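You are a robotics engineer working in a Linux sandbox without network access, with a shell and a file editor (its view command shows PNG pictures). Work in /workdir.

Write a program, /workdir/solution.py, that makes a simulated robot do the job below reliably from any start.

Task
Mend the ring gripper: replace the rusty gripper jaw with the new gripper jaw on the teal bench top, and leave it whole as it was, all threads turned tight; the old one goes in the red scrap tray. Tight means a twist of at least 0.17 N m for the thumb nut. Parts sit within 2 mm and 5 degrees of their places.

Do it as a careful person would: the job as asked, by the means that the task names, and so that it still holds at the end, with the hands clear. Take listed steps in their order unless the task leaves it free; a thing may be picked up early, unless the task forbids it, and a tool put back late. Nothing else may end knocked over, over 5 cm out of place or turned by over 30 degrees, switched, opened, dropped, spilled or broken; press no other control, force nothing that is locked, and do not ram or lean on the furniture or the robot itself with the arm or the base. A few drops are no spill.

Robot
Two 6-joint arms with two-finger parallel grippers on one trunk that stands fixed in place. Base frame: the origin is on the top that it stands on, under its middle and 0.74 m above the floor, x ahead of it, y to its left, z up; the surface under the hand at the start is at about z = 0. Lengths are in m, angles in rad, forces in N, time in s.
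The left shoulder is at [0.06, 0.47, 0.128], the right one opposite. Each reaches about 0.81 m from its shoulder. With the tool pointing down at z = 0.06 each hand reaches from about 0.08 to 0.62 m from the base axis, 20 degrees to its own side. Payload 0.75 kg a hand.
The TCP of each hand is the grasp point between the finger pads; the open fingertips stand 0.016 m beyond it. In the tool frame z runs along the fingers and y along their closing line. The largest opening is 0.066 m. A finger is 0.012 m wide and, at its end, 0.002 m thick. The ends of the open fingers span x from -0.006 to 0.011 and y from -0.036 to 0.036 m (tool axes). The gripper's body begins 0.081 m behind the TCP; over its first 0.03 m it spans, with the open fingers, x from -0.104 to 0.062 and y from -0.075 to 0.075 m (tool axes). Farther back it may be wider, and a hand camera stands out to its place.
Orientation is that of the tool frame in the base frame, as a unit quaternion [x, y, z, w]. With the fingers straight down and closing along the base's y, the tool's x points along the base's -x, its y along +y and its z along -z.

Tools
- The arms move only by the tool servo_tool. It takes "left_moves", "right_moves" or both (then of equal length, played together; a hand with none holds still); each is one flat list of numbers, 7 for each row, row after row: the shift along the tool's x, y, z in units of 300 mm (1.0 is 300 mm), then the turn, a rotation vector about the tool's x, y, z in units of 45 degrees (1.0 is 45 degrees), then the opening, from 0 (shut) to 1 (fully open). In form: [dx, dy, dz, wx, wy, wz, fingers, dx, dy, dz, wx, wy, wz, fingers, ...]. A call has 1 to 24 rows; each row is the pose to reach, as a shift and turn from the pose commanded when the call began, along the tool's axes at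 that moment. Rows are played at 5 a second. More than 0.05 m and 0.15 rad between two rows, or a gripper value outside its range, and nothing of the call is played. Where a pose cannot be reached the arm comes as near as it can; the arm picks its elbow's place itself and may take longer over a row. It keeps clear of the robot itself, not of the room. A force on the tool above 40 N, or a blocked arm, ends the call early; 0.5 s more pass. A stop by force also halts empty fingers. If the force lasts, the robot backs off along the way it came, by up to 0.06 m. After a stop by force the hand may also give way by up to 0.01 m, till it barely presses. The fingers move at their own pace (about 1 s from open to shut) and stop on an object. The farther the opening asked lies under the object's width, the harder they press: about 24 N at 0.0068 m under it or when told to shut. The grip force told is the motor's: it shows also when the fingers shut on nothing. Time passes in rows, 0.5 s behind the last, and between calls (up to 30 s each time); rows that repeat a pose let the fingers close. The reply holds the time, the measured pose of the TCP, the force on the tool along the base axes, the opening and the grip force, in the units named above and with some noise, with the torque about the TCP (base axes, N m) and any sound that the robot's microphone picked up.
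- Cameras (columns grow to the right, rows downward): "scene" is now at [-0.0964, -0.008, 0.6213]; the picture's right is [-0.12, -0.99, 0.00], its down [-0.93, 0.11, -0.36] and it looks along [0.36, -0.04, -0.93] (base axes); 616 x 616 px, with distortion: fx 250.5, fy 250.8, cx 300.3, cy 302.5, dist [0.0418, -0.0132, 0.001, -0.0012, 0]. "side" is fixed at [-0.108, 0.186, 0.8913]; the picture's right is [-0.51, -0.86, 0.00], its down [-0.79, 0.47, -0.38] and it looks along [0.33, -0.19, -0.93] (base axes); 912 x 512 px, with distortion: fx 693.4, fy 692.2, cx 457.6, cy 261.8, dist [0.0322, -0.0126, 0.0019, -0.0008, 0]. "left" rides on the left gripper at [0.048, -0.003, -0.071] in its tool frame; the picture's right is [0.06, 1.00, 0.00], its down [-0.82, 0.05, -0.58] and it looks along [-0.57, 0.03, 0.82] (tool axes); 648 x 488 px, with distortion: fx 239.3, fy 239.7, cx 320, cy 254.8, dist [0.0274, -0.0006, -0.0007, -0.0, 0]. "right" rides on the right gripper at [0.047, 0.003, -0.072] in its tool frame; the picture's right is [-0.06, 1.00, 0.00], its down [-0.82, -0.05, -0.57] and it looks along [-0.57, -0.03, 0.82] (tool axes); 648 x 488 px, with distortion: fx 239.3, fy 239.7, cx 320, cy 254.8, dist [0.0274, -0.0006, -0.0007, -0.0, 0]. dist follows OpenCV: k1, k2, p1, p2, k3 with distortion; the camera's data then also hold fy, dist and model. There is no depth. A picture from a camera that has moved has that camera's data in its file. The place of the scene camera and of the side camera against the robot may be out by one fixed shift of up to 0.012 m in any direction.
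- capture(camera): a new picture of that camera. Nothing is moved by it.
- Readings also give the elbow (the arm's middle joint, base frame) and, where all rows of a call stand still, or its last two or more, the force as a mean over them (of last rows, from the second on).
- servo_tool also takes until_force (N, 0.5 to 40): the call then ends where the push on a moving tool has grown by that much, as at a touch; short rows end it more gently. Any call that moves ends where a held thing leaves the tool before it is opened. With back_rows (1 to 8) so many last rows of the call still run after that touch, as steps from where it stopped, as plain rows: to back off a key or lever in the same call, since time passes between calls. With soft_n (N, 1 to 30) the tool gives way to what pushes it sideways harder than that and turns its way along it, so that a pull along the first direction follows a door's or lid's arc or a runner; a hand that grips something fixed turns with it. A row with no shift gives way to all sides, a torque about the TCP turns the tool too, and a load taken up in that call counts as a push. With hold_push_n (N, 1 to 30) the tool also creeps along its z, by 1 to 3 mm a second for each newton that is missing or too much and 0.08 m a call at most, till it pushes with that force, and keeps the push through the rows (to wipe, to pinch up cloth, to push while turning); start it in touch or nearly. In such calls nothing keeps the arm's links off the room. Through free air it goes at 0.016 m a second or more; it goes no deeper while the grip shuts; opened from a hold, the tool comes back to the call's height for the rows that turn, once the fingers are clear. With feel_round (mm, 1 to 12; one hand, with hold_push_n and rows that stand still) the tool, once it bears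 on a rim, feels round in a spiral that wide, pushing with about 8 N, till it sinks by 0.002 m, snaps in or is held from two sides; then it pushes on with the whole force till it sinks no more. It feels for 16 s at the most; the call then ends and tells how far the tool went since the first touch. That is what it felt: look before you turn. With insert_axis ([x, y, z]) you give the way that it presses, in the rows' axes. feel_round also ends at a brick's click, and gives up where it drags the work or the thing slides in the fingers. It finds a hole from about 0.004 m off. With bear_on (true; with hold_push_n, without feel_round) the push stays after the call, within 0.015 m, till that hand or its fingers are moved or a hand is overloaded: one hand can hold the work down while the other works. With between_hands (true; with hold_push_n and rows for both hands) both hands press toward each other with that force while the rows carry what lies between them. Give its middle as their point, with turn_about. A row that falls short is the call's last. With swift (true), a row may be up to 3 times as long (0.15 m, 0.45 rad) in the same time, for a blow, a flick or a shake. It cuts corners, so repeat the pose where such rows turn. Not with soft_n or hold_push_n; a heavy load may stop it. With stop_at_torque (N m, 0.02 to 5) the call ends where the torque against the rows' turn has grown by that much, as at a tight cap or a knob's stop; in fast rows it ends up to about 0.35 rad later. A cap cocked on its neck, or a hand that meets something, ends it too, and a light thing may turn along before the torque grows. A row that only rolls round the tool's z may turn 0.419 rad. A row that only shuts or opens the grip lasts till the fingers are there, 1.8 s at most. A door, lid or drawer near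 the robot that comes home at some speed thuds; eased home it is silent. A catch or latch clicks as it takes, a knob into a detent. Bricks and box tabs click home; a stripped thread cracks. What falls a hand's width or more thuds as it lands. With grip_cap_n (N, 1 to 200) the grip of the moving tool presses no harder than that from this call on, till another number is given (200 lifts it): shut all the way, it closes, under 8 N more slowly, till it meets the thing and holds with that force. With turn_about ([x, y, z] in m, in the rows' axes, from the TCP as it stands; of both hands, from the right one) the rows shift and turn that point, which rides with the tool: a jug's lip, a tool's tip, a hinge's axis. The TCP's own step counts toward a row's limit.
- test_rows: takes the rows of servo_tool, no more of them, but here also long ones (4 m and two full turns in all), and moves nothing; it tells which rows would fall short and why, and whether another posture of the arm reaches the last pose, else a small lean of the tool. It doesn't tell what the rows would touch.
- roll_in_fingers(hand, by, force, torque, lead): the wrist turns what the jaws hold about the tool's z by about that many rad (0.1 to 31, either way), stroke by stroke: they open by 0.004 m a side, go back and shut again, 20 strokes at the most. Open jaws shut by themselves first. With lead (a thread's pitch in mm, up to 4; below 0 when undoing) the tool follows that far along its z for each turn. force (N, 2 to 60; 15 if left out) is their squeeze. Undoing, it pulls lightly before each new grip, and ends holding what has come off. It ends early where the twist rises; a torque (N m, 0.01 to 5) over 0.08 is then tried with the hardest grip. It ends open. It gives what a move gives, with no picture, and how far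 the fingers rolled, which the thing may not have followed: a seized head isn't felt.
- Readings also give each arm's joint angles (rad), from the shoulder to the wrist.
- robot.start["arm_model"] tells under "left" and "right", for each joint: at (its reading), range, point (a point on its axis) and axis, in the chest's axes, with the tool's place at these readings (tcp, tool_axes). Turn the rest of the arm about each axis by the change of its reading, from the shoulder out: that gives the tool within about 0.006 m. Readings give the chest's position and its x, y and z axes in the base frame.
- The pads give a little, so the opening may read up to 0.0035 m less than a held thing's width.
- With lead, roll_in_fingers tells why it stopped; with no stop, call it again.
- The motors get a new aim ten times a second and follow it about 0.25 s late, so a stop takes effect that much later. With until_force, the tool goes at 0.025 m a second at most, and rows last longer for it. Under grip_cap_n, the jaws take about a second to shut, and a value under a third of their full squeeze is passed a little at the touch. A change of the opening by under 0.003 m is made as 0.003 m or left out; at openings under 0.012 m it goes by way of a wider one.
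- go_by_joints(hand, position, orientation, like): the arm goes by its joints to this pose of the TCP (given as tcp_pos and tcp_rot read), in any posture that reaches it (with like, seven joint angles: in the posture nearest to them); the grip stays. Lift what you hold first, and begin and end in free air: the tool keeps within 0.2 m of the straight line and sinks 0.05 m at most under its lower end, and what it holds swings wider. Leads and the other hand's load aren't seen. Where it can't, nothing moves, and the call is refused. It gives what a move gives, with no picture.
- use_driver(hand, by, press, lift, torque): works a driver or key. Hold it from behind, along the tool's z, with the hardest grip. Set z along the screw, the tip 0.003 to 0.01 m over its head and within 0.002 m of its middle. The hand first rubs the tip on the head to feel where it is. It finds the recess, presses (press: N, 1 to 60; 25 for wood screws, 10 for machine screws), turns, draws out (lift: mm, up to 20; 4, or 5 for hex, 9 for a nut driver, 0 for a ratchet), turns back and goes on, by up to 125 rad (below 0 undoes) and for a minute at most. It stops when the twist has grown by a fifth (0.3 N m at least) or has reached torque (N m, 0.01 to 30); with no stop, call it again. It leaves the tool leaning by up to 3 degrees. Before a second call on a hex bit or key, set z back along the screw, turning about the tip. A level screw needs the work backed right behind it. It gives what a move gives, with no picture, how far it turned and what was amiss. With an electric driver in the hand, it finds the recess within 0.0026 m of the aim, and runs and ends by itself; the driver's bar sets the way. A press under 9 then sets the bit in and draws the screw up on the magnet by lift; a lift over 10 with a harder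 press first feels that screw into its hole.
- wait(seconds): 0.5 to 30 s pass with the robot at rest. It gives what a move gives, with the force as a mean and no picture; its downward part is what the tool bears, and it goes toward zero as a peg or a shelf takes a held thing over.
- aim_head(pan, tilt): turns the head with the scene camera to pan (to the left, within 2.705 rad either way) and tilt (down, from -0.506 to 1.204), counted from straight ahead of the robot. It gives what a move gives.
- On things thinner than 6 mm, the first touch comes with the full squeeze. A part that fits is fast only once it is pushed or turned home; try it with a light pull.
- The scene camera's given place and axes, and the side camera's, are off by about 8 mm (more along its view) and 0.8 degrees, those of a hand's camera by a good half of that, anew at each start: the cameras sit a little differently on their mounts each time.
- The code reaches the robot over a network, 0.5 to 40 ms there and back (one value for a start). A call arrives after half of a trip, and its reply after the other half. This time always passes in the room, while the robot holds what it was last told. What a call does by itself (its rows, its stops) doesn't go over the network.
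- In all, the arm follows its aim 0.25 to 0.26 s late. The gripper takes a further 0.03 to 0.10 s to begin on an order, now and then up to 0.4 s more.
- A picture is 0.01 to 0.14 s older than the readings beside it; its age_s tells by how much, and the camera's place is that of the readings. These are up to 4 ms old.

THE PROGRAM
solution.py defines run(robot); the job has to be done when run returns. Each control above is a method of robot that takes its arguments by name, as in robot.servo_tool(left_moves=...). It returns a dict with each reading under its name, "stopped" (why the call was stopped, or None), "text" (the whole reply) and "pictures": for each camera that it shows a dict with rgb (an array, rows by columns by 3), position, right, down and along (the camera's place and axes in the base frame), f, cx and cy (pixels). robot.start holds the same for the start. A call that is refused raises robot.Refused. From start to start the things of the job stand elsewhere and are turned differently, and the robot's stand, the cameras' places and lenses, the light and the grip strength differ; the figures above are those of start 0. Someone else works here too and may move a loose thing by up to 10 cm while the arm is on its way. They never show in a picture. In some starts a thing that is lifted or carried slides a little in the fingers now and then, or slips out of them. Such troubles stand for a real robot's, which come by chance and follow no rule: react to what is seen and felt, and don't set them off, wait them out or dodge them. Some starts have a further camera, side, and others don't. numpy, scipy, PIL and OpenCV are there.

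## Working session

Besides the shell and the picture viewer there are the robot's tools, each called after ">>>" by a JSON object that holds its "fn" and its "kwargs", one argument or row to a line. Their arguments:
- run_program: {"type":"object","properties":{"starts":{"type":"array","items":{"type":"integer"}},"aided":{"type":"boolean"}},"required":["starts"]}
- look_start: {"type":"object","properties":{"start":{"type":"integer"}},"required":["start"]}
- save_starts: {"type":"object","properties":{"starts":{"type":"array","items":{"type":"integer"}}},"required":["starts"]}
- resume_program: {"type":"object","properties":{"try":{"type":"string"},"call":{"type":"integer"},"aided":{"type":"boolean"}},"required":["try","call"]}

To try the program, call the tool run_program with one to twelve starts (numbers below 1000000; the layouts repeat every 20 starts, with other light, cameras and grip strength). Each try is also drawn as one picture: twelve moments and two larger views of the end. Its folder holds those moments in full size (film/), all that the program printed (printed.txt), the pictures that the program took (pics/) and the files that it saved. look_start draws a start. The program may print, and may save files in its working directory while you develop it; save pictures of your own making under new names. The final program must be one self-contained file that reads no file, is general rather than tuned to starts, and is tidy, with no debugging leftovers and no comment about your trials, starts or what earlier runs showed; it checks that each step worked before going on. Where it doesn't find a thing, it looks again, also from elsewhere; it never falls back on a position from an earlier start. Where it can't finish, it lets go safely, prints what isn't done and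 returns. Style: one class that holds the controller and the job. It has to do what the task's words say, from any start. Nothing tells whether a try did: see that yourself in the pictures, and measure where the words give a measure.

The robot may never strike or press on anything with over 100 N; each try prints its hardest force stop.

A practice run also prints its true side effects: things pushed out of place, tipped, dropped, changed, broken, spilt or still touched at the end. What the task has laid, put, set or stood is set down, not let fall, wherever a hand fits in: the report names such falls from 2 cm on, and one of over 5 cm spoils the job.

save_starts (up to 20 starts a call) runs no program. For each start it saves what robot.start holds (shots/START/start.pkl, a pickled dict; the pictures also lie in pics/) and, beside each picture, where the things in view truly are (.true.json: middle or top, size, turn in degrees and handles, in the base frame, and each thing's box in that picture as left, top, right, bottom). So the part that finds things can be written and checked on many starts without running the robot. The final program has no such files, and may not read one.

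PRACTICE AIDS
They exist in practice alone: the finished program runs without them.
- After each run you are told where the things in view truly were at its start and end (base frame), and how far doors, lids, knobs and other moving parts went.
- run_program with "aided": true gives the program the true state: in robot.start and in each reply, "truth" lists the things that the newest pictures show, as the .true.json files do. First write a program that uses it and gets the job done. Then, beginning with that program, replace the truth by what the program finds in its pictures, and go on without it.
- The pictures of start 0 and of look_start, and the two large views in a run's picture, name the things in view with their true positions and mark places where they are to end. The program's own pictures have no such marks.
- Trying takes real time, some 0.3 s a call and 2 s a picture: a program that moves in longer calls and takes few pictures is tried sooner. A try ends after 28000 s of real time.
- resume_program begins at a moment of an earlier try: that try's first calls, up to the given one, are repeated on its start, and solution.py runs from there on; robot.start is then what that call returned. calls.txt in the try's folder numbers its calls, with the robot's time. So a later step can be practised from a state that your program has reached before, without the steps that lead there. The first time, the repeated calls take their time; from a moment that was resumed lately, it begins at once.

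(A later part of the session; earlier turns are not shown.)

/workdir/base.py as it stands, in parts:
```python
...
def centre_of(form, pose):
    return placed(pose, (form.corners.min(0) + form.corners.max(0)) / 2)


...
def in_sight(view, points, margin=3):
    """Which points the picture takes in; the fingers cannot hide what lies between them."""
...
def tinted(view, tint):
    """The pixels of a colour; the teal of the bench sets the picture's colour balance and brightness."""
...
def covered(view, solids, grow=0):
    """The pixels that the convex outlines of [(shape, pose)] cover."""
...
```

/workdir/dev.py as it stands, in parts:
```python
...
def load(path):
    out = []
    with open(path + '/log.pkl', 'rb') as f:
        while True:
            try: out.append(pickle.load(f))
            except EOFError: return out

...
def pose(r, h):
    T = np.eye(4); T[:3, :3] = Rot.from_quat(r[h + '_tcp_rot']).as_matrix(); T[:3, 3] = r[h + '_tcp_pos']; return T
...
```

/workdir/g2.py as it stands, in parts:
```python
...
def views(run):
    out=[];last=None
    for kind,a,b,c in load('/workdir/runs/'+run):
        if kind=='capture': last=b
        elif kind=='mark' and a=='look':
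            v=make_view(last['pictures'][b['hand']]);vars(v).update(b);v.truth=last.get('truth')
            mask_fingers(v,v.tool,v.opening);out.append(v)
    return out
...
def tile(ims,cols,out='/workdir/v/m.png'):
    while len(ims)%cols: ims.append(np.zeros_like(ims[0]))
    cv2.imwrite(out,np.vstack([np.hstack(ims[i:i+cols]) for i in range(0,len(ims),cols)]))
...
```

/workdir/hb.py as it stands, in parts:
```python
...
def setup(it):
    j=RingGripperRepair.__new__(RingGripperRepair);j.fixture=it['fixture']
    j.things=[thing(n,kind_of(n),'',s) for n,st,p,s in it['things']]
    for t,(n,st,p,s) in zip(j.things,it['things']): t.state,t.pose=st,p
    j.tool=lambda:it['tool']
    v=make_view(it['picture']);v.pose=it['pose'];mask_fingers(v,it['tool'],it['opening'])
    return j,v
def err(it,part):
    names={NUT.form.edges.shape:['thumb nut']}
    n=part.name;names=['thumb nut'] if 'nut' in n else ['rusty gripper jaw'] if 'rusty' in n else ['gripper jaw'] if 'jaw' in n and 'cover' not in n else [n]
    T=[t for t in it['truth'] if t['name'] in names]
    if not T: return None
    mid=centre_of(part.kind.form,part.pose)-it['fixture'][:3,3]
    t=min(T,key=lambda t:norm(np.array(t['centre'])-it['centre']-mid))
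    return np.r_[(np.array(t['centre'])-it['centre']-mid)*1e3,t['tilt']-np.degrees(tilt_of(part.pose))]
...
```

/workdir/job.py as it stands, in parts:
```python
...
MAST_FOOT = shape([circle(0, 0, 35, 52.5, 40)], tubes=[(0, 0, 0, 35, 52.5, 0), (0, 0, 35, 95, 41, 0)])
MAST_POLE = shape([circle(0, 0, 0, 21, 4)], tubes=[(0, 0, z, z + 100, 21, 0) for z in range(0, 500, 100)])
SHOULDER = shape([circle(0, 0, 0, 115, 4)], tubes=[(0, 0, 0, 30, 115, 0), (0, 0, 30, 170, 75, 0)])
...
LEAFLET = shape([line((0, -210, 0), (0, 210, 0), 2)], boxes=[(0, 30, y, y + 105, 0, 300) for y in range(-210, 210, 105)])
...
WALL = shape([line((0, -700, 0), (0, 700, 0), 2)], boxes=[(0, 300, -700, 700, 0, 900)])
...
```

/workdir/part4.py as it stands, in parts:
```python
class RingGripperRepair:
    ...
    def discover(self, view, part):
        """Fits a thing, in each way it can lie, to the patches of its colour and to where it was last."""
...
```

>>> {"fn": "run_program", "kwargs": {
  "starts": [8,10,15,17,18,21,27,32,33,34,26,20],
  "aided": true
}}

```text
start 8: the program ran to its end; ended at 1387 s after 1152 calls; force stops 0; side effects: none; picture: runs/025_start8/film.png
truly, at the start (base frame, m): gripper jaw middle [0.245, 0.206, 0.024], turned -5.0 degrees; gripper jaw middle [0.122, 0.093, 0.066], turned 30.0 degrees; gripper jaw middle [0.078, 0.093, 0.066], turned 150.0 degrees; jaw cover middle [0.1, 0.08, 0.072], turned -90.0 degrees; guard ring middle [0.1, 0.08, 0.075], turned -90.0 degrees; thumb nut middle [0.139, 0.058, 0.086], turned -90.0 degrees; thumb nut middle [0.1, 0.125, 0.086], turned -90.0 degrees; thumb nut middle [0.061, 0.058, 0.086], turned -90.0 degrees; rusty gripper jaw middle [0.1, 0.055, 0.066], turned -90.0 degrees; red scrap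 tray top [0.063, -0.134, 0.004], turned -97.0 degrees
truly, at the end (base frame, m): gripper jaw middle [0.1, 0.055, 0.066], turned -90.0 degrees; gripper jaw middle [0.122, 0.093, 0.066], turned 30.0 degrees; gripper jaw middle [0.078, 0.093, 0.066], turned 150.0 degrees; jaw cover middle [0.1, 0.08, 0.072], turned -90.0 degrees; guard ring middle [0.1, 0.079, 0.075], turned -90.0 degrees; thumb nut middle [0.139, 0.058, 0.086], turned 139.0 degrees; thumb nut middle [0.1, 0.125, 0.086], turned 33.0 degrees; thumb nut middle [0.061, 0.058, 0.086], turned -92.0 degrees; rusty gripper jaw middle [0.063, -0.133, 0.028], turned -1.0 degrees; red scrap tray top [0.063, -0.134, 0.004], turned -97.0 degrees
Trying to take off the thumb nut 2: the thumb nut 2 slipped out of the fingers
Trying to take off the thumb nut 3: the thumb nut 3 slipped out of the fingers
Trying to take off the thumb nut 3: the thumb nut 3 is still on its thread
The ring gripper is mended.

start 10: the program ran to its end; ended at 1362 s after 1118 calls; force stops 0; side effects: none; picture: runs/025_start10/film.png
truly, at the start (base frame, m): gripper jaw middle [0.293, -0.01, 0.024], turned -94.0 degrees; gripper jaw middle [0.222, 0.043, 0.066], turned 30.0 degrees; gripper jaw middle [0.178, 0.043, 0.066], turned 150.0 degrees; jaw cover middle [0.2, 0.03, 0.072], turned -90.0 degrees; guard ring middle [0.2, 0.03, 0.075], turned -90.0 degrees; thumb nut middle [0.239, 0.008, 0.086], turned -90.0 degrees; thumb nut middle [0.2, 0.075, 0.086], turned -90.0 degrees; thumb nut middle [0.161, 0.008, 0.086], turned -90.0 degrees; rusty gripper jaw middle [0.2, 0.005, 0.066], turned -90.0 degrees; red scrap tray top [0.183, -0.199, 0.004], turned -64.0 degrees; leaflet middle [0.437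, 0.066, 0.133], turned -90.0 degrees; scrap tray middle [0.183, -0.199, 0.015], turned -64.0 degrees
truly, at the end (base frame, m): gripper jaw middle [0.2, 0.004, 0.066], turned -90.0 degrees; gripper jaw middle [0.222, 0.043, 0.066], turned 30.0 degrees; gripper jaw middle [0.178, 0.042, 0.066], turned 150.0 degrees; jaw cover middle [0.2, 0.03, 0.072], turned -90.0 degrees; guard ring middle [0.2, 0.029, 0.075], turned -90.0 degrees; thumb nut middle [0.239, 0.008, 0.086], turned -54.0 degrees; thumb nut middle [0.2, 0.075, 0.086], turned 79.0 degrees; thumb nut middle [0.161, 0.008, 0.086], turned 66.0 degrees; rusty gripper jaw middle [0.182, -0.2, 0.028], turned 1.0 degrees; red scrap tray top [0.183, -0.199, 0.004], turned -64.0 degrees; scrap tray middle [0.183, -0.199, 0.015], turned -64.0 degrees
Trying to take off the thumb nut 3: the thumb nut 3 does not come off
Trying to screw on the thumb nut 3: the thumb nut 3 slipped out of the fingers
Trying to screw on the thumb nut 3: the thumb nut 3 lies out of the reach of the fingers
The ring gripper is mended.

start 15: the program ran to its end; ended at 1388 s after 1162 calls; force stops 0; side effects: none; picture: runs/025_start15/film.png
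truly, at the start (base frame, m): gripper jaw middle [0.185, 0.235, 0.024], turned -84.0 degrees; gripper jaw middle [0.172, 0.093, 0.066], turned 30.0 degrees; gripper jaw middle [0.128, 0.093, 0.066], turned 150.0 degrees; jaw cover middle [0.15, 0.08, 0.072], turned -90.0 degrees; guard ring middle [0.15, 0.08, 0.075], turned -90.0 degrees; thumb nut middle [0.189, 0.058, 0.086], turned -90.0 degrees; thumb nut middle [0.15, 0.125, 0.086], turned -90.0 degrees; thumb nut middle [0.111, 0.058, 0.086], turned -90.0 degrees; rusty gripper jaw middle [0.15, 0.055, 0.066], turned -90.0 degrees; red scrap tray top [0.126, -0.107, 0.004], turned -94.0 degrees
truly, at the end (base frame, m): gripper jaw middle [0.15, 0.054, 0.066], turned -90.0 degrees; gripper jaw middle [0.172, 0.093, 0.066], turned 30.0 degrees; gripper jaw middle [0.128, 0.093, 0.066], turned 150.0 degrees; jaw cover middle [0.15, 0.08, 0.072], turned -90.0 degrees; guard ring middle [0.15, 0.08, 0.075], turned -90.0 degrees; thumb nut middle [0.189, 0.058, 0.086], turned 78.0 degrees; thumb nut middle [0.15, 0.125, 0.086], turned 64.0 degrees; thumb nut middle [0.111, 0.058, 0.086], turned 27.0 degrees; rusty gripper jaw middle [0.126, -0.105, 0.028], turned 0.0 degrees; red scrap tray top [0.126, -0.107, 0.004], turned -94.0 degrees; leaflet middle [0.39, 0.09, 0.133], turned -80.0 degrees
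The ring gripper is mended.

start 17: the program ran to its end; ended at 1191 s after 935 calls; force stops 0; side effects: none; picture: runs/025_start17/film.png
truly, at the start (base frame, m): gripper jaw middle [0.165, 0.226, 0.024], turned 83.0 degrees; gripper jaw middle [0.272, 0.043, 0.066], turned 30.0 degrees; gripper jaw middle [0.228, 0.043, 0.066], turned 150.0 degrees; jaw cover middle [0.25, 0.03, 0.072], turned -90.0 degrees; guard ring middle [0.25, 0.03, 0.075], turned -90.0 degrees; thumb nut middle [0.289, 0.008, 0.086], turned -90.0 degrees; thumb nut middle [0.25, 0.075, 0.086], turned -90.0 degrees; thumb nut middle [0.211, 0.008, 0.086], turned -90.0 degrees; rusty gripper jaw middle [0.25, 0.005, 0.066], turned -90.0 degrees; red scrap tray top [0.105, -0.245, 0.004], turned -65.0 degrees; leaflet middle [0.464, 0.117, 0.133], turned -91.0 degrees; scrap tray middle [0.105, -0.245, 0.015], turned -65.0 degrees
truly, at the end (base frame, m): gripper jaw middle [0.25, 0.004, 0.066], turned -90.0 degrees; gripper jaw middle [0.272, 0.043, 0.066], turned 30.0 degrees; gripper jaw middle [0.228, 0.043, 0.066], turned 150.0 degrees; jaw cover middle [0.25, 0.03, 0.072], turned -90.0 degrees; guard ring middle [0.25, 0.029, 0.075], turned -90.0 degrees; thumb nut middle [0.289, 0.008, 0.086], turned 22.0 degrees; thumb nut middle [0.25, 0.075, 0.086], turned 71.0 degrees; thumb nut middle [0.211, 0.008, 0.086], turned 63.0 degrees; rusty gripper jaw middle [0.106, -0.246, 0.028], turned 0.0 degrees; red scrap tray top [0.105, -0.245, 0.004], turned -65.0 degrees; scrap tray middle [0.105, -0.245, 0.015], turned -65.0 degrees
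The ring gripper is mended.

start 18: the program ran to its end; ended at 1093 s after 892 calls; force stops 0; side effects: none; picture: runs/025_start18/film.png
truly, at the start (base frame, m): gripper jaw middle [0.239, 0.228, 0.024], turned 52.0 degrees; gripper jaw middle [0.172, 0.043, 0.066], turned 30.0 degrees; gripper jaw middle [0.128, 0.043, 0.066], turned 150.0 degrees; jaw cover middle [0.15, 0.03, 0.072], turned -90.0 degrees; guard ring middle [0.15, 0.03, 0.075], turned -90.0 degrees; thumb nut middle [0.189, 0.008, 0.086], turned -90.0 degrees; thumb nut middle [0.15, 0.075, 0.086], turned -90.0 degrees; thumb nut middle [0.111, 0.008, 0.086], turned -90.0 degrees; rusty gripper jaw middle [0.15, 0.005, 0.066], turned -90.0 degrees; red scrap tray top [0.22, -0.218, 0.004], turned -95.0 degrees; leaflet middle [0.432, 0.109, 0.133], turned -88.0 degrees; scrap tray middle [0.22, -0.218, 0.015], turned -95.0 degrees
truly, at the end (base frame, m): gripper jaw middle [0.15, 0.005, 0.066], turned -90.0 degrees; gripper jaw middle [0.172, 0.043, 0.066], turned 30.0 degrees; gripper jaw middle [0.128, 0.043, 0.066], turned 150.0 degrees; jaw cover middle [0.15, 0.03, 0.072], turned -90.0 degrees; guard ring middle [0.15, 0.029, 0.075], turned -90.0 degrees; thumb nut middle [0.189, 0.008, 0.086], turned 65.0 degrees; thumb nut middle [0.15, 0.075, 0.086], turned 90.0 degrees; thumb nut middle [0.111, 0.008, 0.086], turned 33.0 degrees; rusty gripper jaw middle [0.218, -0.218, 0.028], turned 0.0 degrees; red scrap tray top [0.22, -0.218, 0.004], turned -95.0 degrees; scrap tray middle [0.22, -0.218, 0.015], turned -95.0 degrees; leaflet middle [0.432, 0.109, 0.133], turned -88.0 degrees
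The ring gripper is mended.

start 21: the program ran to its end; ended at 1143 s after 899 calls; force stops 0; side effects: none; picture: runs/025_start21/film.png
truly, at the start (base frame, m): gripper jaw middle [0.175, 0.157, 0.024], turned -172.0 degrees; gripper jaw middle [0.172, 0.043, 0.066], turned 30.0 degrees; gripper jaw middle [0.128, 0.043, 0.066], turned 150.0 degrees; jaw cover middle [0.15, 0.03, 0.072], turned -90.0 degrees; guard ring middle [0.15, 0.03, 0.075], turned -90.0 degrees; thumb nut middle [0.189, 0.008, 0.086], turned -90.0 degrees; thumb nut middle [0.15, 0.075, 0.086], turned -90.0 degrees; thumb nut middle [0.111, 0.008, 0.086], turned -90.0 degrees; rusty gripper jaw middle [0.15, 0.005, 0.066], turned -90.0 degrees; red scrap tray top [0.11, -0.286, 0.004], turned -100.0 degrees; leaflet middle [0.361, -0.068, 0.133], turned -99.0 degrees; scrap tray middle [0.11, -0.286, 0.015], turned -100.0 degrees
truly, at the end (base frame, m): gripper jaw middle [0.15, 0.004, 0.066], turned -89.0 degrees; gripper jaw middle [0.172, 0.043, 0.066], turned 30.0 degrees; gripper jaw middle [0.128, 0.043, 0.066], turned 150.0 degrees; jaw cover middle [0.15, 0.03, 0.072], turned -90.0 degrees; guard ring middle [0.15, 0.03, 0.075], turned -90.0 degrees; thumb nut middle [0.189, 0.008, 0.086], turned 74.0 degrees; thumb nut middle [0.15, 0.075, 0.086], turned 32.0 degrees; thumb nut middle [0.111, 0.008, 0.086], turned 30.0 degrees; rusty gripper jaw middle [0.11, -0.288, 0.028], turned -1.0 degrees; red scrap tray top [0.11, -0.286, 0.004], turned -100.0 degrees; scrap tray middle [0.11, -0.286, 0.015], turned -100.0 degrees
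Trying to put the rusty jaw in the tray: the rusty jaw lies out of the reach of the fingers
The ring gripper is mended.

start 27: the program ran to its end; ended at 909 s after 718 calls; force stops 0; side effects: none; picture: runs/025_start27/film.png
truly, at the start (base frame, m): gripper jaw middle [0.324, 0.161, 0.024], turned -156.0 degrees; gripper jaw middle [0.272, 0.043, 0.066], turned 30.0 degrees; gripper jaw middle [0.228, 0.043, 0.066], turned 150.0 degrees; jaw cover middle [0.25, 0.03, 0.072], turned -90.0 degrees; guard ring middle [0.25, 0.03, 0.075], turned -90.0 degrees; thumb nut middle [0.289, 0.008, 0.086], turned -90.0 degrees; thumb nut middle [0.25, 0.075, 0.086], turned -90.0 degrees; thumb nut middle [0.211, 0.008, 0.086], turned -90.0 degrees; rusty gripper jaw middle [0.25, 0.005, 0.066], turned -90.0 degrees; red scrap tray top [0.147, -0.201, 0.004], turned -96.0 degrees; leaflet middle [0.503, 0.026, 0.133], turned -90.0 degrees; scrap tray middle [0.147, -0.201, 0.015], turned -96.0 degrees
truly, at the end (base frame, m): gripper jaw middle [0.25, 0.004, 0.066], turned -91.0 degrees; gripper jaw middle [0.272, 0.043, 0.066], turned 30.0 degrees; gripper jaw middle [0.228, 0.043, 0.066], turned 150.0 degrees; jaw cover middle [0.25, 0.03, 0.072], turned -90.0 degrees; guard ring middle [0.25, 0.029, 0.075], turned -90.0 degrees; thumb nut middle [0.199, 0.16, 0.017], turned 22.0 degrees; thumb nut middle [0.25, 0.075, 0.086], turned 72.0 degrees; thumb nut middle [0.041, 0.059, 0.01], turned 27.0 degrees; rusty gripper jaw middle [0.145, -0.203, 0.028], turned 0.0 degrees; red scrap tray top [0.147, -0.201, 0.004], turned -96.0 degrees; scrap tray middle [0.147, -0.201, 0.015], turned -96.0 degrees
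Trying to screw on the thumb nut 2: the thumb nut 2 slipped out of the fingers
Trying to screw on the thumb nut 2: no hand gets at the thumb nut 2
Trying to screw on the thumb nut 2: no hand gets at the thumb nut 2
Trying to screw on the thumb nut 2: something is in the way
Trying to screw on the thumb nut 2: the thumb nut 2 is not where it was
Trying to screw on the thumb nut 2: no hand gets at the thumb nut 2
Trying to screw on the thumb nut 2: the thumb nut 2 lies out of the reach of the fingers
Trying to screw on the thumb nut 2: no hand gets at the thumb nut 2
Trying to screw on the thumb nut 2: something is in the way
Trying to screw on the thumb nut 2: something is in the way
Not done: screw on the thumb nut 2; screw on the thumb nut 3; check the ring gripper

start 32: the program ran to its end; ended at 1192 s after 1003 calls; force stops 0; side effects: none; picture: runs/025_start32/film.png
truly, at the start (base frame, m): gripper jaw middle [0.239, 0.157, 0.024], turned -10.0 degrees; gripper jaw middle [0.272, 0.043, 0.066], turned 30.0 degrees; gripper jaw middle [0.228, 0.043, 0.066], turned 150.0 degrees; jaw cover middle [0.25, 0.03, 0.072], turned -90.0 degrees; guard ring middle [0.25, 0.03, 0.075], turned -90.0 degrees; thumb nut middle [0.289, 0.008, 0.086], turned -90.0 degrees; thumb nut middle [0.25, 0.075, 0.086], turned -90.0 degrees; thumb nut middle [0.211, 0.008, 0.086], turned -90.0 degrees; rusty gripper jaw middle [0.25, 0.005, 0.066], turned -90.0 degrees; red scrap tray top [0.193, -0.157, 0.004], turned -60.0 degrees; leaflet middle [0.525, -0.03, 0.133], turned -93.0 degrees; scrap tray middle [0.193, -0.157, 0.015], turned -60.0 degrees
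truly, at the end (base frame, m): gripper jaw middle [0.25, 0.004, 0.066], turned -90.0 degrees; gripper jaw middle [0.272, 0.043, 0.066], turned 30.0 degrees; gripper jaw middle [0.228, 0.043, 0.066], turned 150.0 degrees; jaw cover middle [0.25, 0.03, 0.072], turned -90.0 degrees; guard ring middle [0.25, 0.03, 0.075], turned -89.0 degrees; thumb nut middle [0.289, 0.008, 0.086], turned 78.0 degrees; thumb nut middle [0.25, 0.075, 0.086], turned 78.0 degrees; thumb nut middle [0.211, 0.008, 0.086], turned 60.0 degrees; rusty gripper jaw middle [0.192, -0.159, 0.028], turned 0.0 degrees; red scrap tray top [0.193, -0.157, 0.004], turned -60.0 degrees; scrap tray middle [0.193, -0.157, 0.015], turned -60.0 degrees
The ring gripper is mended.

start 33: the program ran to its end; ended at 1184 s after 979 calls; force stops 0; side effects: none; picture: runs/025_start33/film.png
truly, at the start (base frame, m): gripper jaw middle [0.318, -0.085, 0.024], turned 93.0 degrees; gripper jaw middle [0.322, 0.093, 0.066], turned 30.0 degrees; gripper jaw middle [0.278, 0.093, 0.066], turned 150.0 degrees; jaw cover middle [0.3, 0.08, 0.072], turned -90.0 degrees; guard ring middle [0.3, 0.08, 0.075], turned -90.0 degrees; thumb nut middle [0.339, 0.058, 0.086], turned -90.0 degrees; thumb nut middle [0.3, 0.125, 0.086], turned -90.0 degrees; thumb nut middle [0.261, 0.058, 0.086], turned -90.0 degrees; rusty gripper jaw middle [0.3, 0.055, 0.066], turned -90.0 degrees; red scrap tray top [0.209, -0.076, 0.004], turned -57.0 degrees; scrap tray middle [0.209, -0.076, 0.015], turned -57.0 degrees; leaflet middle [0.52, 0.08, 0.133], turned -103.0 degrees
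truly, at the end (base frame, m): gripper jaw middle [0.3, 0.055, 0.066], turned -90.0 degrees; gripper jaw middle [0.322, 0.093, 0.066], turned 30.0 degrees; gripper jaw middle [0.278, 0.093, 0.066], turned 150.0 degrees; jaw cover middle [0.3, 0.08, 0.072], turned -90.0 degrees; guard ring middle [0.3, 0.08, 0.075], turned -90.0 degrees; thumb nut middle [0.339, 0.058, 0.086], turned 107.0 degrees; thumb nut middle [0.3, 0.125, 0.086], turned 86.0 degrees; thumb nut middle [0.261, 0.058, 0.086], turned 76.0 degrees; rusty gripper jaw middle [0.196, -0.055, 0.028], turned 0.0 degrees; red scrap tray top [0.209, -0.076, 0.004], turned -57.0 degrees
The ring gripper is mended.

start 34: the program ran to its end; ended at 1092 s after 882 calls; force stops 0; side effects: none; picture: runs/025_start34/film.png
truly, at the start (base frame, m): gripper jaw middle [0.042, 0.155, 0.024], turned -34.0 degrees; gripper jaw middle [0.172, -0.007, 0.066], turned 30.0 degrees; gripper jaw middle [0.128, -0.007, 0.066], turned 150.0 degrees; jaw cover middle [0.15, -0.02, 0.072], turned -90.0 degrees; guard ring middle [0.15, -0.02, 0.075], turned -90.0 degrees; thumb nut middle [0.189, -0.042, 0.086], turned -90.0 degrees; thumb nut middle [0.15, 0.025, 0.086], turned -90.0 degrees; thumb nut middle [0.111, -0.042, 0.086], turned -90.0 degrees; rusty gripper jaw middle [0.15, -0.045, 0.066], turned -90.0 degrees; red scrap tray top [0.214, -0.306, 0.004], turned -98.0 degrees; leaflet middle [0.431, -0.051, 0.133], turned -91.0 degrees; scrap tray middle [0.214, -0.306, 0.015], turned -98.0 degrees
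truly, at the end (base frame, m): gripper jaw middle [0.15, -0.046, 0.066], turned -90.0 degrees; gripper jaw middle [0.172, -0.007, 0.066], turned 30.0 degrees; gripper jaw middle [0.128, -0.007, 0.066], turned 150.0 degrees; jaw cover middle [0.15, -0.019, 0.072], turned -90.0 degrees; guard ring middle [0.15, -0.019, 0.075], turned -90.0 degrees; thumb nut middle [0.189, -0.042, 0.086], turned 24.0 degrees; thumb nut middle [0.15, 0.025, 0.086], turned 42.0 degrees; thumb nut middle [0.111, -0.042, 0.086], turned 66.0 degrees; rusty gripper jaw middle [0.214, -0.307, 0.028], turned 0.0 degrees; red scrap tray top [0.214, -0.306, 0.004], turned -98.0 degrees; scrap tray middle [0.214, -0.306, 0.015], turned -98.0 degrees
The ring gripper is mended.

start 26: the program ran to its end; ended at 1225 s after 959 calls; force stops 0; side effects: none; picture: runs/025_start26/film.png
truly, at the start (base frame, m): gripper jaw middle [0.222, 0.246, 0.024], turned -99.0 degrees; gripper jaw middle [0.272, 0.043, 0.066], turned 30.0 degrees; gripper jaw middle [0.228, 0.043, 0.066], turned 150.0 degrees; jaw cover middle [0.25, 0.03, 0.072], turned -90.0 degrees; guard ring middle [0.25, 0.03, 0.075], turned -90.0 degrees; thumb nut middle [0.289, 0.008, 0.086], turned -90.0 degrees; thumb nut middle [0.25, 0.075, 0.086], turned -90.0 degrees; thumb nut middle [0.211, 0.008, 0.086], turned -90.0 degrees; rusty gripper jaw middle [0.25, 0.005, 0.066], turned -90.0 degrees; red scrap tray top [0.135, -0.261, 0.004], turned -75.0 degrees; leaflet middle [0.43, 0.015, 0.133], turned -91.0 degrees; scrap tray middle [0.135, -0.261, 0.015], turned -75.0 degrees
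truly, at the end (base frame, m): gripper jaw middle [0.25, 0.004, 0.066], turned -90.0 degrees; gripper jaw middle [0.272, 0.043, 0.066], turned 30.0 degrees; gripper jaw middle [0.228, 0.043, 0.066], turned 150.0 degrees; jaw cover middle [0.25, 0.03, 0.072], turned -90.0 degrees; guard ring middle [0.25, 0.031, 0.075], turned -90.0 degrees; thumb nut middle [0.289, 0.008, 0.086], turned 148.0 degrees; thumb nut middle [0.25, 0.075, 0.086], turned 78.0 degrees; thumb nut middle [0.211, 0.008, 0.086], turned 60.0 degrees; rusty gripper jaw middle [0.132, -0.262, 0.028], turned 0.0 degrees; red scrap tray top [0.135, -0.261, 0.004], turned -75.0 degrees; scrap tray middle [0.135, -0.261, 0.015], turned -75.0 degrees
The ring gripper is mended.

start 20: the program ran to its end; ended at 1392 s after 1115 calls; force stops 0; side effects: none; picture: runs/025_start20/film.png
truly, at the start (base frame, m): gripper jaw middle [0.208, 0.207, 0.024], turned 138.0 degrees; gripper jaw middle [0.172, 0.043, 0.066], turned 30.0 degrees; gripper jaw middle [0.128, 0.043, 0.066], turned 150.0 degrees; jaw cover middle [0.15, 0.03, 0.072], turned -90.0 degrees; guard ring middle [0.15, 0.03, 0.075], turned -90.0 degrees; thumb nut middle [0.189, 0.008, 0.086], turned -90.0 degrees; thumb nut middle [0.15, 0.075, 0.086], turned -90.0 degrees; thumb nut middle [0.111, 0.008, 0.086], turned -90.0 degrees; rusty gripper jaw middle [0.15, 0.005, 0.066], turned -90.0 degrees; red scrap tray top [0.144, -0.161, 0.004], turned -109.0 degrees; leaflet middle [0.386, -0.016, 0.133], turned -84.0 degrees; scrap tray middle [0.144, -0.161, 0.015], turned -109.0 degrees
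truly, at the end (base frame, m): gripper jaw middle [0.15, 0.004, 0.066], turned -90.0 degrees; gripper jaw middle [0.172, 0.043, 0.066], turned 30.0 degrees; gripper jaw middle [0.128, 0.043, 0.066], turned 150.0 degrees; jaw cover middle [0.15, 0.03, 0.072], turned -90.0 degrees; guard ring middle [0.15, 0.029, 0.075], turned -90.0 degrees; thumb nut middle [0.189, 0.008, 0.086], turned 84.0 degrees; thumb nut middle [0.15, 0.075, 0.086], turned 158.0 degrees; thumb nut middle [0.111, 0.008, 0.086], turned 33.0 degrees; rusty gripper jaw middle [0.142, -0.158, 0.028], turned 0.0 degrees; red scrap tray top [0.144, -0.161, 0.004], turned -109.0 degrees; scrap tray middle [0.144, -0.161, 0.015], turned -109.0 degrees
Trying to screw on the thumb nut 1: the thumb nut 1 lies out of the reach of the fingers
Trying to screw on the thumb nut 1: something is in the way
Trying to screw on the thumb nut 1: the thumb nut 1 is not where it was
Trying to screw on the thumb nut 3: the thumb nut 3 is not where it was
Trying to screw on the thumb nut 3: the thumb nut 3 is not where it was
Trying to screw on the thumb nut 3: the thumb nut 3 is not where it was
Trying to screw on the thumb nut 3: something is in the way
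Trying to screw on the thumb nut 3: something is in the way
The ring gripper is mended.
```

```bash
cd /workdir && n=$(grep -n "slipped out" runs/025_start27/trace.txt | head -1 | cut -d: -f1); sed -n "$((n-10)),\$p" runs/025_start27/trace.txt | grep -v " dip \|> land\|< True\|> follow\|> line_up\|> screw_on\|> bring\|> discover" | sed 's/  */ /g; s/\[ /[/g; s/ \]/]/g' | cut -c1-175 | head -80
```

```text
 641 790.7 accept thumb nut 2 True 0.86/64 [-0.5 -0.1 0.8 -0.1 -0.1 -0.] at [-111.3 89.4 0.1 0.3 -0.2 -44.6] true-est [1.4 -0.3 -0.1] yaw 14.0 tilt 0/0
 641 790.7 grip rank 0 lean 0 left [1.4 0.2 2. -0. 0.9 2.7]
 644 794.7 look#87 loc=True 0.76/47 corr [0.1 -0.1 -0.5 0.2 -0.1 -0.1]
 load 0.81/44x5 held [0.7 0.1 28.5] tilt [0.3 0.1] true-est [0.8 0.2 -0.] yaw 14.0 tilt 1/1
 644 794.7 > wrist_span thumb nut 2
 644 794.7 < [120. 450.] 
 644 794.7 > start_thread thumb nut 2 2.094 7.854
 644 794.7 > insert thumb nut 2 [211.7 8.2 69.]
 644 794.7 > travel [211.8 9. 137.5]
 645 796.8 !! stopped in row 4 (left hand): the held thing left the tool; the commanded pose is now the measured one
 645 796.8 TROUBLE Trouble('the thumb nut 2 slipped out of the fingers')
 647 798.8 > fetch thumb nut 2 .
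 647 798.8 > find thumb nut 2
 647 798.8 > visit [140.5 116.8 0.]
 647 798.8 > travel [136.1 136.3 133.5]
 651 806.7 look#88 loc=True 0.85/273 corr [0.3 0.4 0.2 -0.2 0. 0.3]
 651 806.7 accept thumb nut 2 False 0.55/35 [100.5 -100.8 -24.7 -69.1 91.5 123.3] at [-9.6 -14.7 81.8 -85.3 49.9 93.6] 
 651 806.7 > visit [265.8 -52.6 15.]
 651 806.7 > travel [258.5 -34. 133.5]
 653 809.9 look#89 loc=True 0.73/356 corr [-1. -0.2 0.1 -0.3 -0. -0.2]
 653 809.9 accept thumb nut 2 False 0.47/31 [69.1 -108.3 -16.7 10.4 93.3 59.5] at [-41. -22.2 89.9 -24.7 85. 24.7] 
 653 809.9 > visit [40.3 77.1 15.]
 653 809.9 > travel [70.3 75.6 133.5]
 656 814.5 look#90 loc=True 0.86/440 corr [0.1 -0.2 0.7 0.3 -0.1 0.1]
 656 814.5 accept thumb nut 2 True 0.65/32 [116.1 -102.8 -24.5 -58.1 93.7 116.8] at [6. -16.7 82.1 -78.1 55.9 85.9] true-est [-0.6 45.7 2.3] yaw 72.0 tilt 0/84
 656 814.5 TROUBLE Trouble('no hand gets at the thumb nut 2')
 656 814.5 > fetch thumb nut 2 .
 656 814.5 > find thumb nut 2
 656 814.5 > visit [256.6 14. 0.]
 656 814.5 > travel [248.7 32.3 133.5]
 658 819.5 look#91 loc=True 0.82/475 corr [0.1 -0.6 -0.1 0. 0.2 -0.]
 658 819.5 accept thumb nut 2 True 0.69/44 [-15.9 30.9 0.4 1.4 -2.3 -157.7] at [-9.9 14.1 82.4 35.1 77.1 -40.1] true-est [-1.2 43.6 1.4] yaw 72.0 tilt 0/83
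 658 819.5 TROUBLE Trouble('no hand gets at the thumb nut 2')
 658 819.5 > fetch thumb nut 2 .
 658 819.5 > find thumb nut 2
 658 819.5 > visit [240.7 44.8 0.]
 658 819.5 > travel [232.9 63.2 133.5]
 660 821.9 look#92 loc=True 0.87/517 corr [0.9 -0.5 -0.1 0.1 0. -0.1]
 660 821.9 accept thumb nut 2 True 0.61/39 [16.2 2.7 1. -0.9 -1.2 -70.4] at [6.3 16.9 83.5 82.8 47.2 -94.9] true-est [2. 42.8 0.1] yaw 72.0 tilt 0/82
 661 825.1 > travel [248.4 32.7 150.1]
 663 829.6 look#93 loc=True 0.86/332 corr [-1.6 0.4 -0.1 -0. -0.1 -0.2]
 663 829.6 accept thumb nut 2 True 0.58/42 [5.6 -4. 8.7 6.9 -6.3 -11.4] at [11.9 12.9 92.2 99.3 43. -96.1] true-est [-0.7 45. -5.9] yaw 72.0 tilt 0/91
 673 839.5 TROUBLE Trouble('something is in the way')
 673 839.5 > fetch thumb nut 2 .
 673 839.5 > travel [242.1 20.6 150.9]
 676 844.6 look#94 loc=True 0.83/287 corr [1.2 0.2 1. 0.1 0.2 0.1]
 676 844.6 accept thumb nut 2 False 0.52/36 [11.2 -2.3 -11. -11.7 10.8 -1.6] at [23.1 10.6 81.2 84. 35.3 -108.] 
 676 844.6 accept thumb nut 2 False 1.00/12 [-23. 90.4 -75.6 -3.5 5.3 8.3] at [-11.1 103.3 16.6 87.7 48. -95.9] 
 676 844.6 TROUBLE Trouble('the thumb nut 2 is not where it was')
 676 844.6 > fetch thumb nut 2 .
 676 844.6 > find thumb nut 2
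 676 844.6 > visit [262.5 43.5 0.]
 676 844.6 > travel [253.9 61.6 133.5]
 679 851.9 look#95 loc=True 0.86/500 corr [-0.4 -0.1 -0.7 -0.2 -0.1 0.1]
 679 851.9 accept thumb nut 2 False 0.57/33 [-26.1 -7.4 -11.5 -6.6 0.7 116.3] at [-14.2 5.5 80.7 10.9 85.2 -11.7] 
 679 851.9 > visit [198.8 31.1 15.]
 679 851.9 > travel [192.8 50.2 133.5]
 681 854.4 look#96 loc=True 0.85/423 corr [0.2 -0.1 -0. 0.1 -0.1 0.]
 681 854.4 accept thumb nut 2 True 0.61/30 [-25.2 3. -11.7 -4.3 3.2 58.3] at [-13.3 15.9 80.5 54. 73.5 -57.8] true-est [8.2 45.3 4.4] yaw 72.0 tilt 0/86
 681 854.4 TROUBLE Trouble('no hand gets at the thumb nut 2')
 681 854.4 > fetch thumb nut 2 .
 681 854.4 > find thumb nut 2
 681 854.4 > visit [237.4 46.6 0.]
 681 854.4 > travel [229.6 65. 133.5]
 683 856.7 look#97 loc=True 0.84/529 corr [-0.3 -0.1 0.2 0.1 0.2 -0.1]
 683 856.7 accept thumb nut 2 True 0.67/39 [17.4 0.9 1.9 -4.3 0.5 -46.7] at [4.1 16.8 82.3 82.9 48.5 -95.3] true-est [4.2 42.9 1.3] yaw 72.0 tilt 0/82
 684 859.4 > travel [246.3 32.6 147.5]
 686 863.9 look#98 loc=True 0.86/334 corr [-0.7 -0. -0.2 0.1 -0.2 -0.2]
 686 863.9 accept thumb nut 2 True 0.61/46 [7.3 -5.2 6.4 10.7 -8. -9.9] at [11.4 11.6 88.7 102.3 47.8 -92.9] true-est [-0.6 46.5 -1.2] yaw 72.0 tilt 0/95
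 686 863.9 TROUBLE Trouble('the thumb nut 2 lies out of the reach of the fingers')
 686 863.9 > fetch thumb nut 2 .
 686 863.9 TROUBLE Trouble('no hand gets at the thumb nut 2')
 686 863.9 > fetch thumb nut 2 .
 686 863.9 > find thumb nut 2
 686 863.9 > visit [262. 42.3 0.]
 686 863.9 > travel [253.5 60.4 133.5]
 689 870.8 look#99 loc=True 0.86/491 corr [0.8 0.2 0. -0.2 0. 0.1]
 689 870.8 accept thumb nut 2 False 1.00/12 [-44.8 -31.5 -80. -3. 9.7 -59.7] at [-33.4 -19.9 8.7 -117.5 9.4 126.9] 
 689 870.8 > visit [200.1 32.9 15.]
 689 870.8 > travel [194. 51.9 133.5]
```

View /workdir/runs/025_start27/film.png

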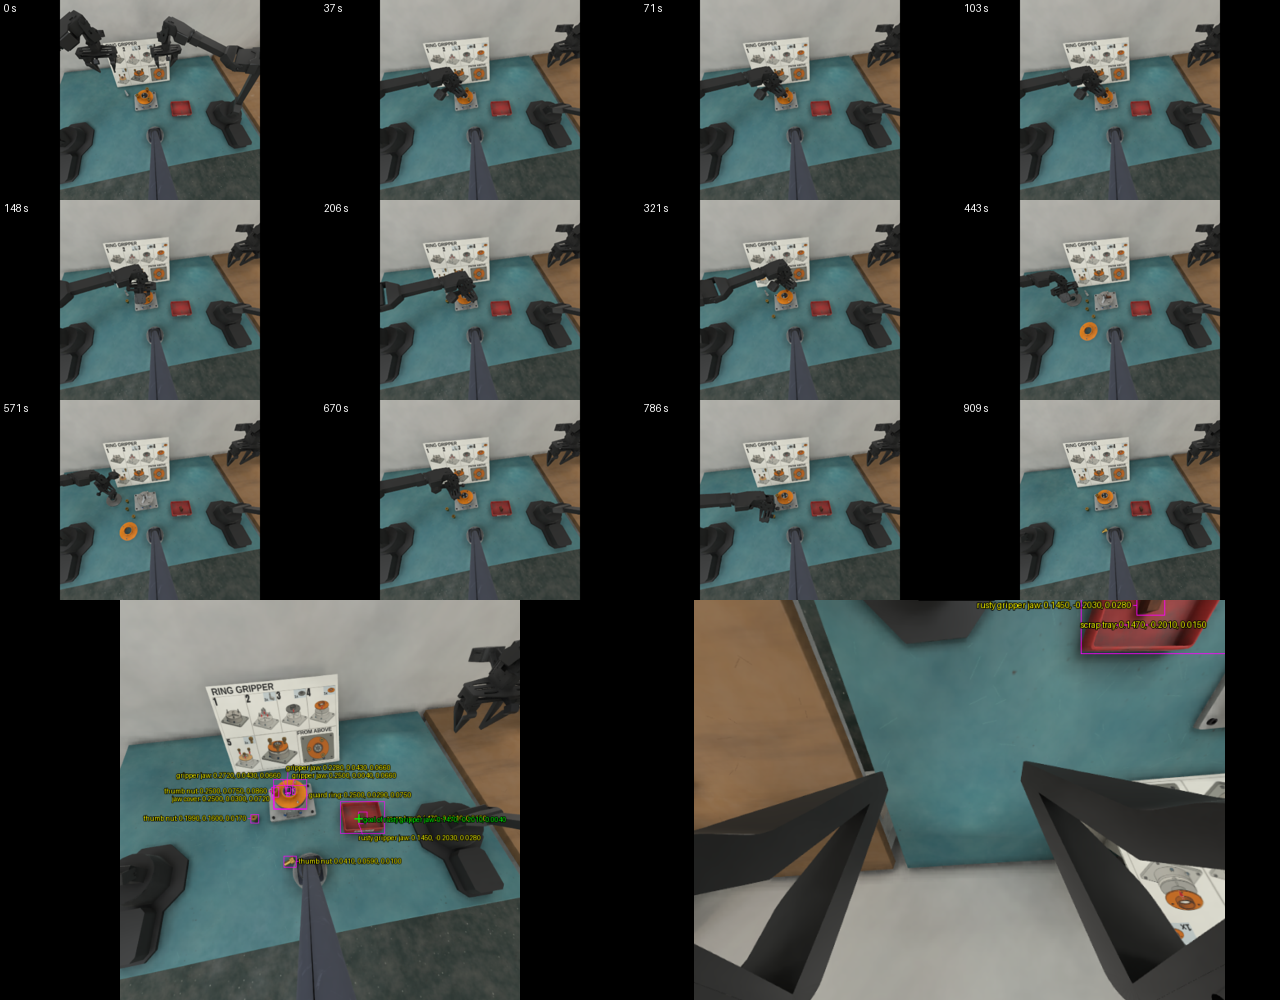

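```bash
cd /workdir && cat fb.py; python - <<'EOF'
from g2 import *
V=views('025_start27');ims=[]
for n in (90,91):
    v=V[n];im=np.ascontiguousarray(v.rgb[...,::-1]);m=tinted(v,'brass');im2=im.copy();im2[m]=(255,0,255);ims+=[im,im2]
tile(ims,2)
EOF
```

```text
"""fb.py run name n... : follow() offline on logged looks (prior = logged pose)"""
from hb import *
from g2 import show,tile
from dev import load
run,name=sys.argv[1:3];L=load('runs/'+run);centre=[np.r_[t['centre'][:2],0] for t in L[0][2]['truth'] if t['name']=='guard ring'][0]
want=[int(x.rstrip('d')) for x in sys.argv[3:]];ims=[]
for kind,a,b,c in L:
    if kind=='capture': last=b
    elif kind=='mark' and a=='look' and b['n'] in want:
        it=dict(b,picture=last['pictures'][b['hand']],truth=last.get('truth'),centre=centre)
        j,v=setup(it);part=[t for t in j.things if t.name==name][0];j.furniture=[]
        for t in j.things: t.tint='brass' if 'nut' in t.name else 'orange' if 'ring' in t.name else 'red' if 'tray' in t.name else 'rust' if 'rusty' in t.name else 'steel'
        acc=j.accept
        def accept(f,p): print(f'{f.share:.2f}/{f.count}',end=' ');return acc(f,p)
        j.accept=accept;t=time.time()
        ok=j.discover(v,part) if f"{b['n']}d" in sys.argv else j.follow(v,part)
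        print(b['n'],ok,err(it,part),f'{time.time()-t:.1f}s')
        ims.append(show(v,[(part.kind.form,SAME)],part.pose,centre_of(part.kind.form,SAME)*1e3,*((200,1) if part.kind.holes else (66,3)),j.solids(part)))
tile(ims,min(4,len(ims)))
```

View /workdir/v/m.png

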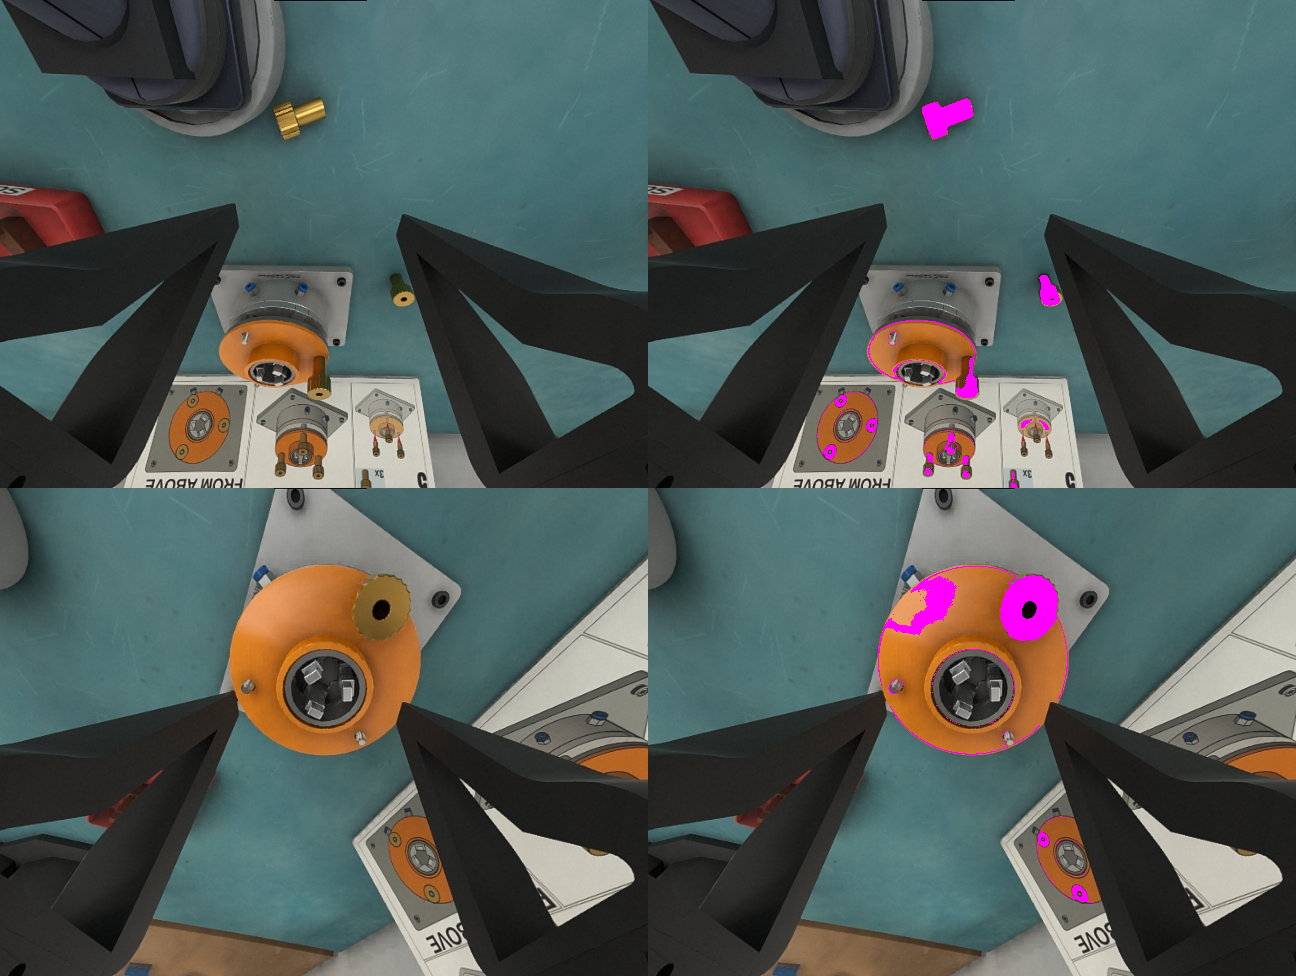

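```bash
cd /workdir && cat > db.py <<'EOF'
"""discover benchmark: db.py mk runs... | db.py kind stride [v]"""
from hb import *
from dev import load
import glob,multiprocessing as mp,os
def tint(n): return 'brass' if 'nut' in n else 'orange' if 'ring' in n else 'red' if 'tray' in n else 'rust' if 'rusty' in n else 'steel'
def world(it):
    j,v=setup(it);F=it['furniture']
    j.furniture=list(zip([MAST_FOOT,MAST_POLE,SHOULDER,SHOULDER]+[WALL]*(len(F)>5)+[LEAFLET],F))
    for t in j.things: t.tint=tint(t.name)
    return j,v
if sys.argv[1]=='mk':
    os.makedirs('/tmp/db',exist_ok=True)
    for d in sorted(sum([glob.glob(f'runs/{r}_*') for r in sys.argv[2:]],[])):
        L=load(d);centre=[np.r_[t['centre'][:2],0] for t in L[0][2]['truth'] if t['name']=='guard ring'][0];prev=None
        for kind,a,b,c in L:
            if kind=='capture': last=b
            elif kind=='mark' and a=='look':
                lost=any(t[1]=='lost' and t[2] is not None or t[1]=='lost' and 'new' in t[0] and b['things'][4][1]!='home' and b['tool'][2,3]>.11 and norm(b['tool'][:2,3]-b['fixture'][:2,3])>.06 for t in b['things'])
                if not any(t[1]=='held' for t in b['things']) and b['tool'][2,3]>.11 and (lost or b['n']%9==0):
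                    pickle.dump(dict(b,picture=last['pictures'][b['hand']],truth=last.get('truth'),centre=centre,run=d[5:]),open(f'/tmp/db/{d[5:]}_{b["n"]:03d}_{"L" if lost else "n"}.pkl','wb'))
    raise SystemExit
def one(f):
    it=pickle.load(open(f,'rb'));j,v=world(it);out=[]
    sel=[t for t in j.things if sys.argv[1] in t.name and t.name not in('jaw',) and t.state in('loose','lost') and (t.name!='jaw cover' or sys.argv[1]=='cover')]
    sel=[t for t in sel if t.state=='lost'] or sel[:1]
    for part in sel:
        old=part.pose,part.state;part.state='lost'
        if not part.kind.holes and old[1]!='lost': part.pose=None
        seen=[];acc=j.accept
        def accept(*a): seen.append([x for x in a if hasattr(x,'share')][0]);return acc(*a)
        j.accept=accept;t=time.time();ok=j.discover(v,part);j.accept=acc
        e=err(it,part) if ok else None
        vis=old[1]=='loose' and in_sight(v,centre_of(part.kind.form,old[0])[None])[0] and norm(old[0][:3,3]-v.pose[:3,3])<.26
        good=ok and e is not None and norm(e[:3])<8 and abs(e[3])<20
        col=tinted(v,part.tint)[covered(v,[(part.kind.form,part.pose)])&~v.blind].mean() if ok else 0
        out.append((os.path.basename(f)[:-4],part.name,'right' if good else 'WRONG' if ok else 'MISS' if vis else 'none',e,seen[-1].share if seen else 0,seen[-1].count if seen else 0,col,time.time()-t,part.pose))
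        part.pose,part.state=old
    return out
if __name__=='__main__':
    F=sorted(glob.glob('/tmp/db/*'));k=int(sys.argv[2]);F=[f for i,f in enumerate(F) if f.endswith('L.pkl') and k<50 or i%k==0]
    R=sum(mp.Pool(2).map(one,F,1),[])
    from collections import Counter
    print(Counter(r[2] for r in R),'mean s',round(np.mean([r[7] for r in R]),1),'colour of right',np.percentile([r[6] for r in R if r[2]=='right'],[0,5,25,50]).round(2).tolist(),'share',np.percentile([r[4] for r in R if r[2]=='right'],[0,5,25,50]).round(2).tolist())
    for r in R:
        if r[2] in('WRONG','MISS') and len(sys.argv)>3: print(r[0],r[1],r[2],r[3],f'{r[4]:.2f}/{r[5]} col {r[6]:.2f}')
EOF
python db.py mk 024 025; ls /tmp/db | wc -l; ls /tmp/db | grep -c L.pkl; time python db.py nut 2 v
```

```text
160
96
Counter({'right': 57, 'none': 44, 'WRONG': 9}) mean s 0.5 colour of right [0.3, 0.42, 0.58, 0.63] share [0.58, 0.68, 0.87, 0.95]
024_start15_009_n thumb nut 1 WRONG [ 37.6 -19.7   0.4 -83.8] 0.61/43 col 0.01
024_start15_030_L thumb nut 1 WRONG [23.3  9.9  0.  -0.4] 0.96/52 col 0.68
024_start19_039_L thumb nut 1 WRONG [  9.4  98.5 -66.7 -83.9] 0.59/30 col 0.03
024_start5_045_L thumb nut 1 WRONG [   9.2   15.7   -1.7 -180. ] 0.74/28 col 0.49
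025_start27_090_L thumb nut 2 WRONG [ -0.6  45.7   2.3 -84.5] 0.65/32 col 0.02
025_start27_091_L thumb nut 2 WRONG [ -1.2  43.6   1.4 -82.6] 0.69/44 col 0.00
025_start27_092_L thumb nut 2 WRONG [  2.   42.8   0.1 -81.6] 0.61/39 col 0.00
025_start27_096_L thumb nut 2 WRONG [  8.2  45.3   4.4 -86.2] 0.61/30 col 0.02
025_start27_097_L thumb nut 2 WRONG [  4.2  42.9   1.3 -82. ] 0.67/39 col 0.01
real	0m25.657s
user	0m50.144s
sys	0m0.428s
```

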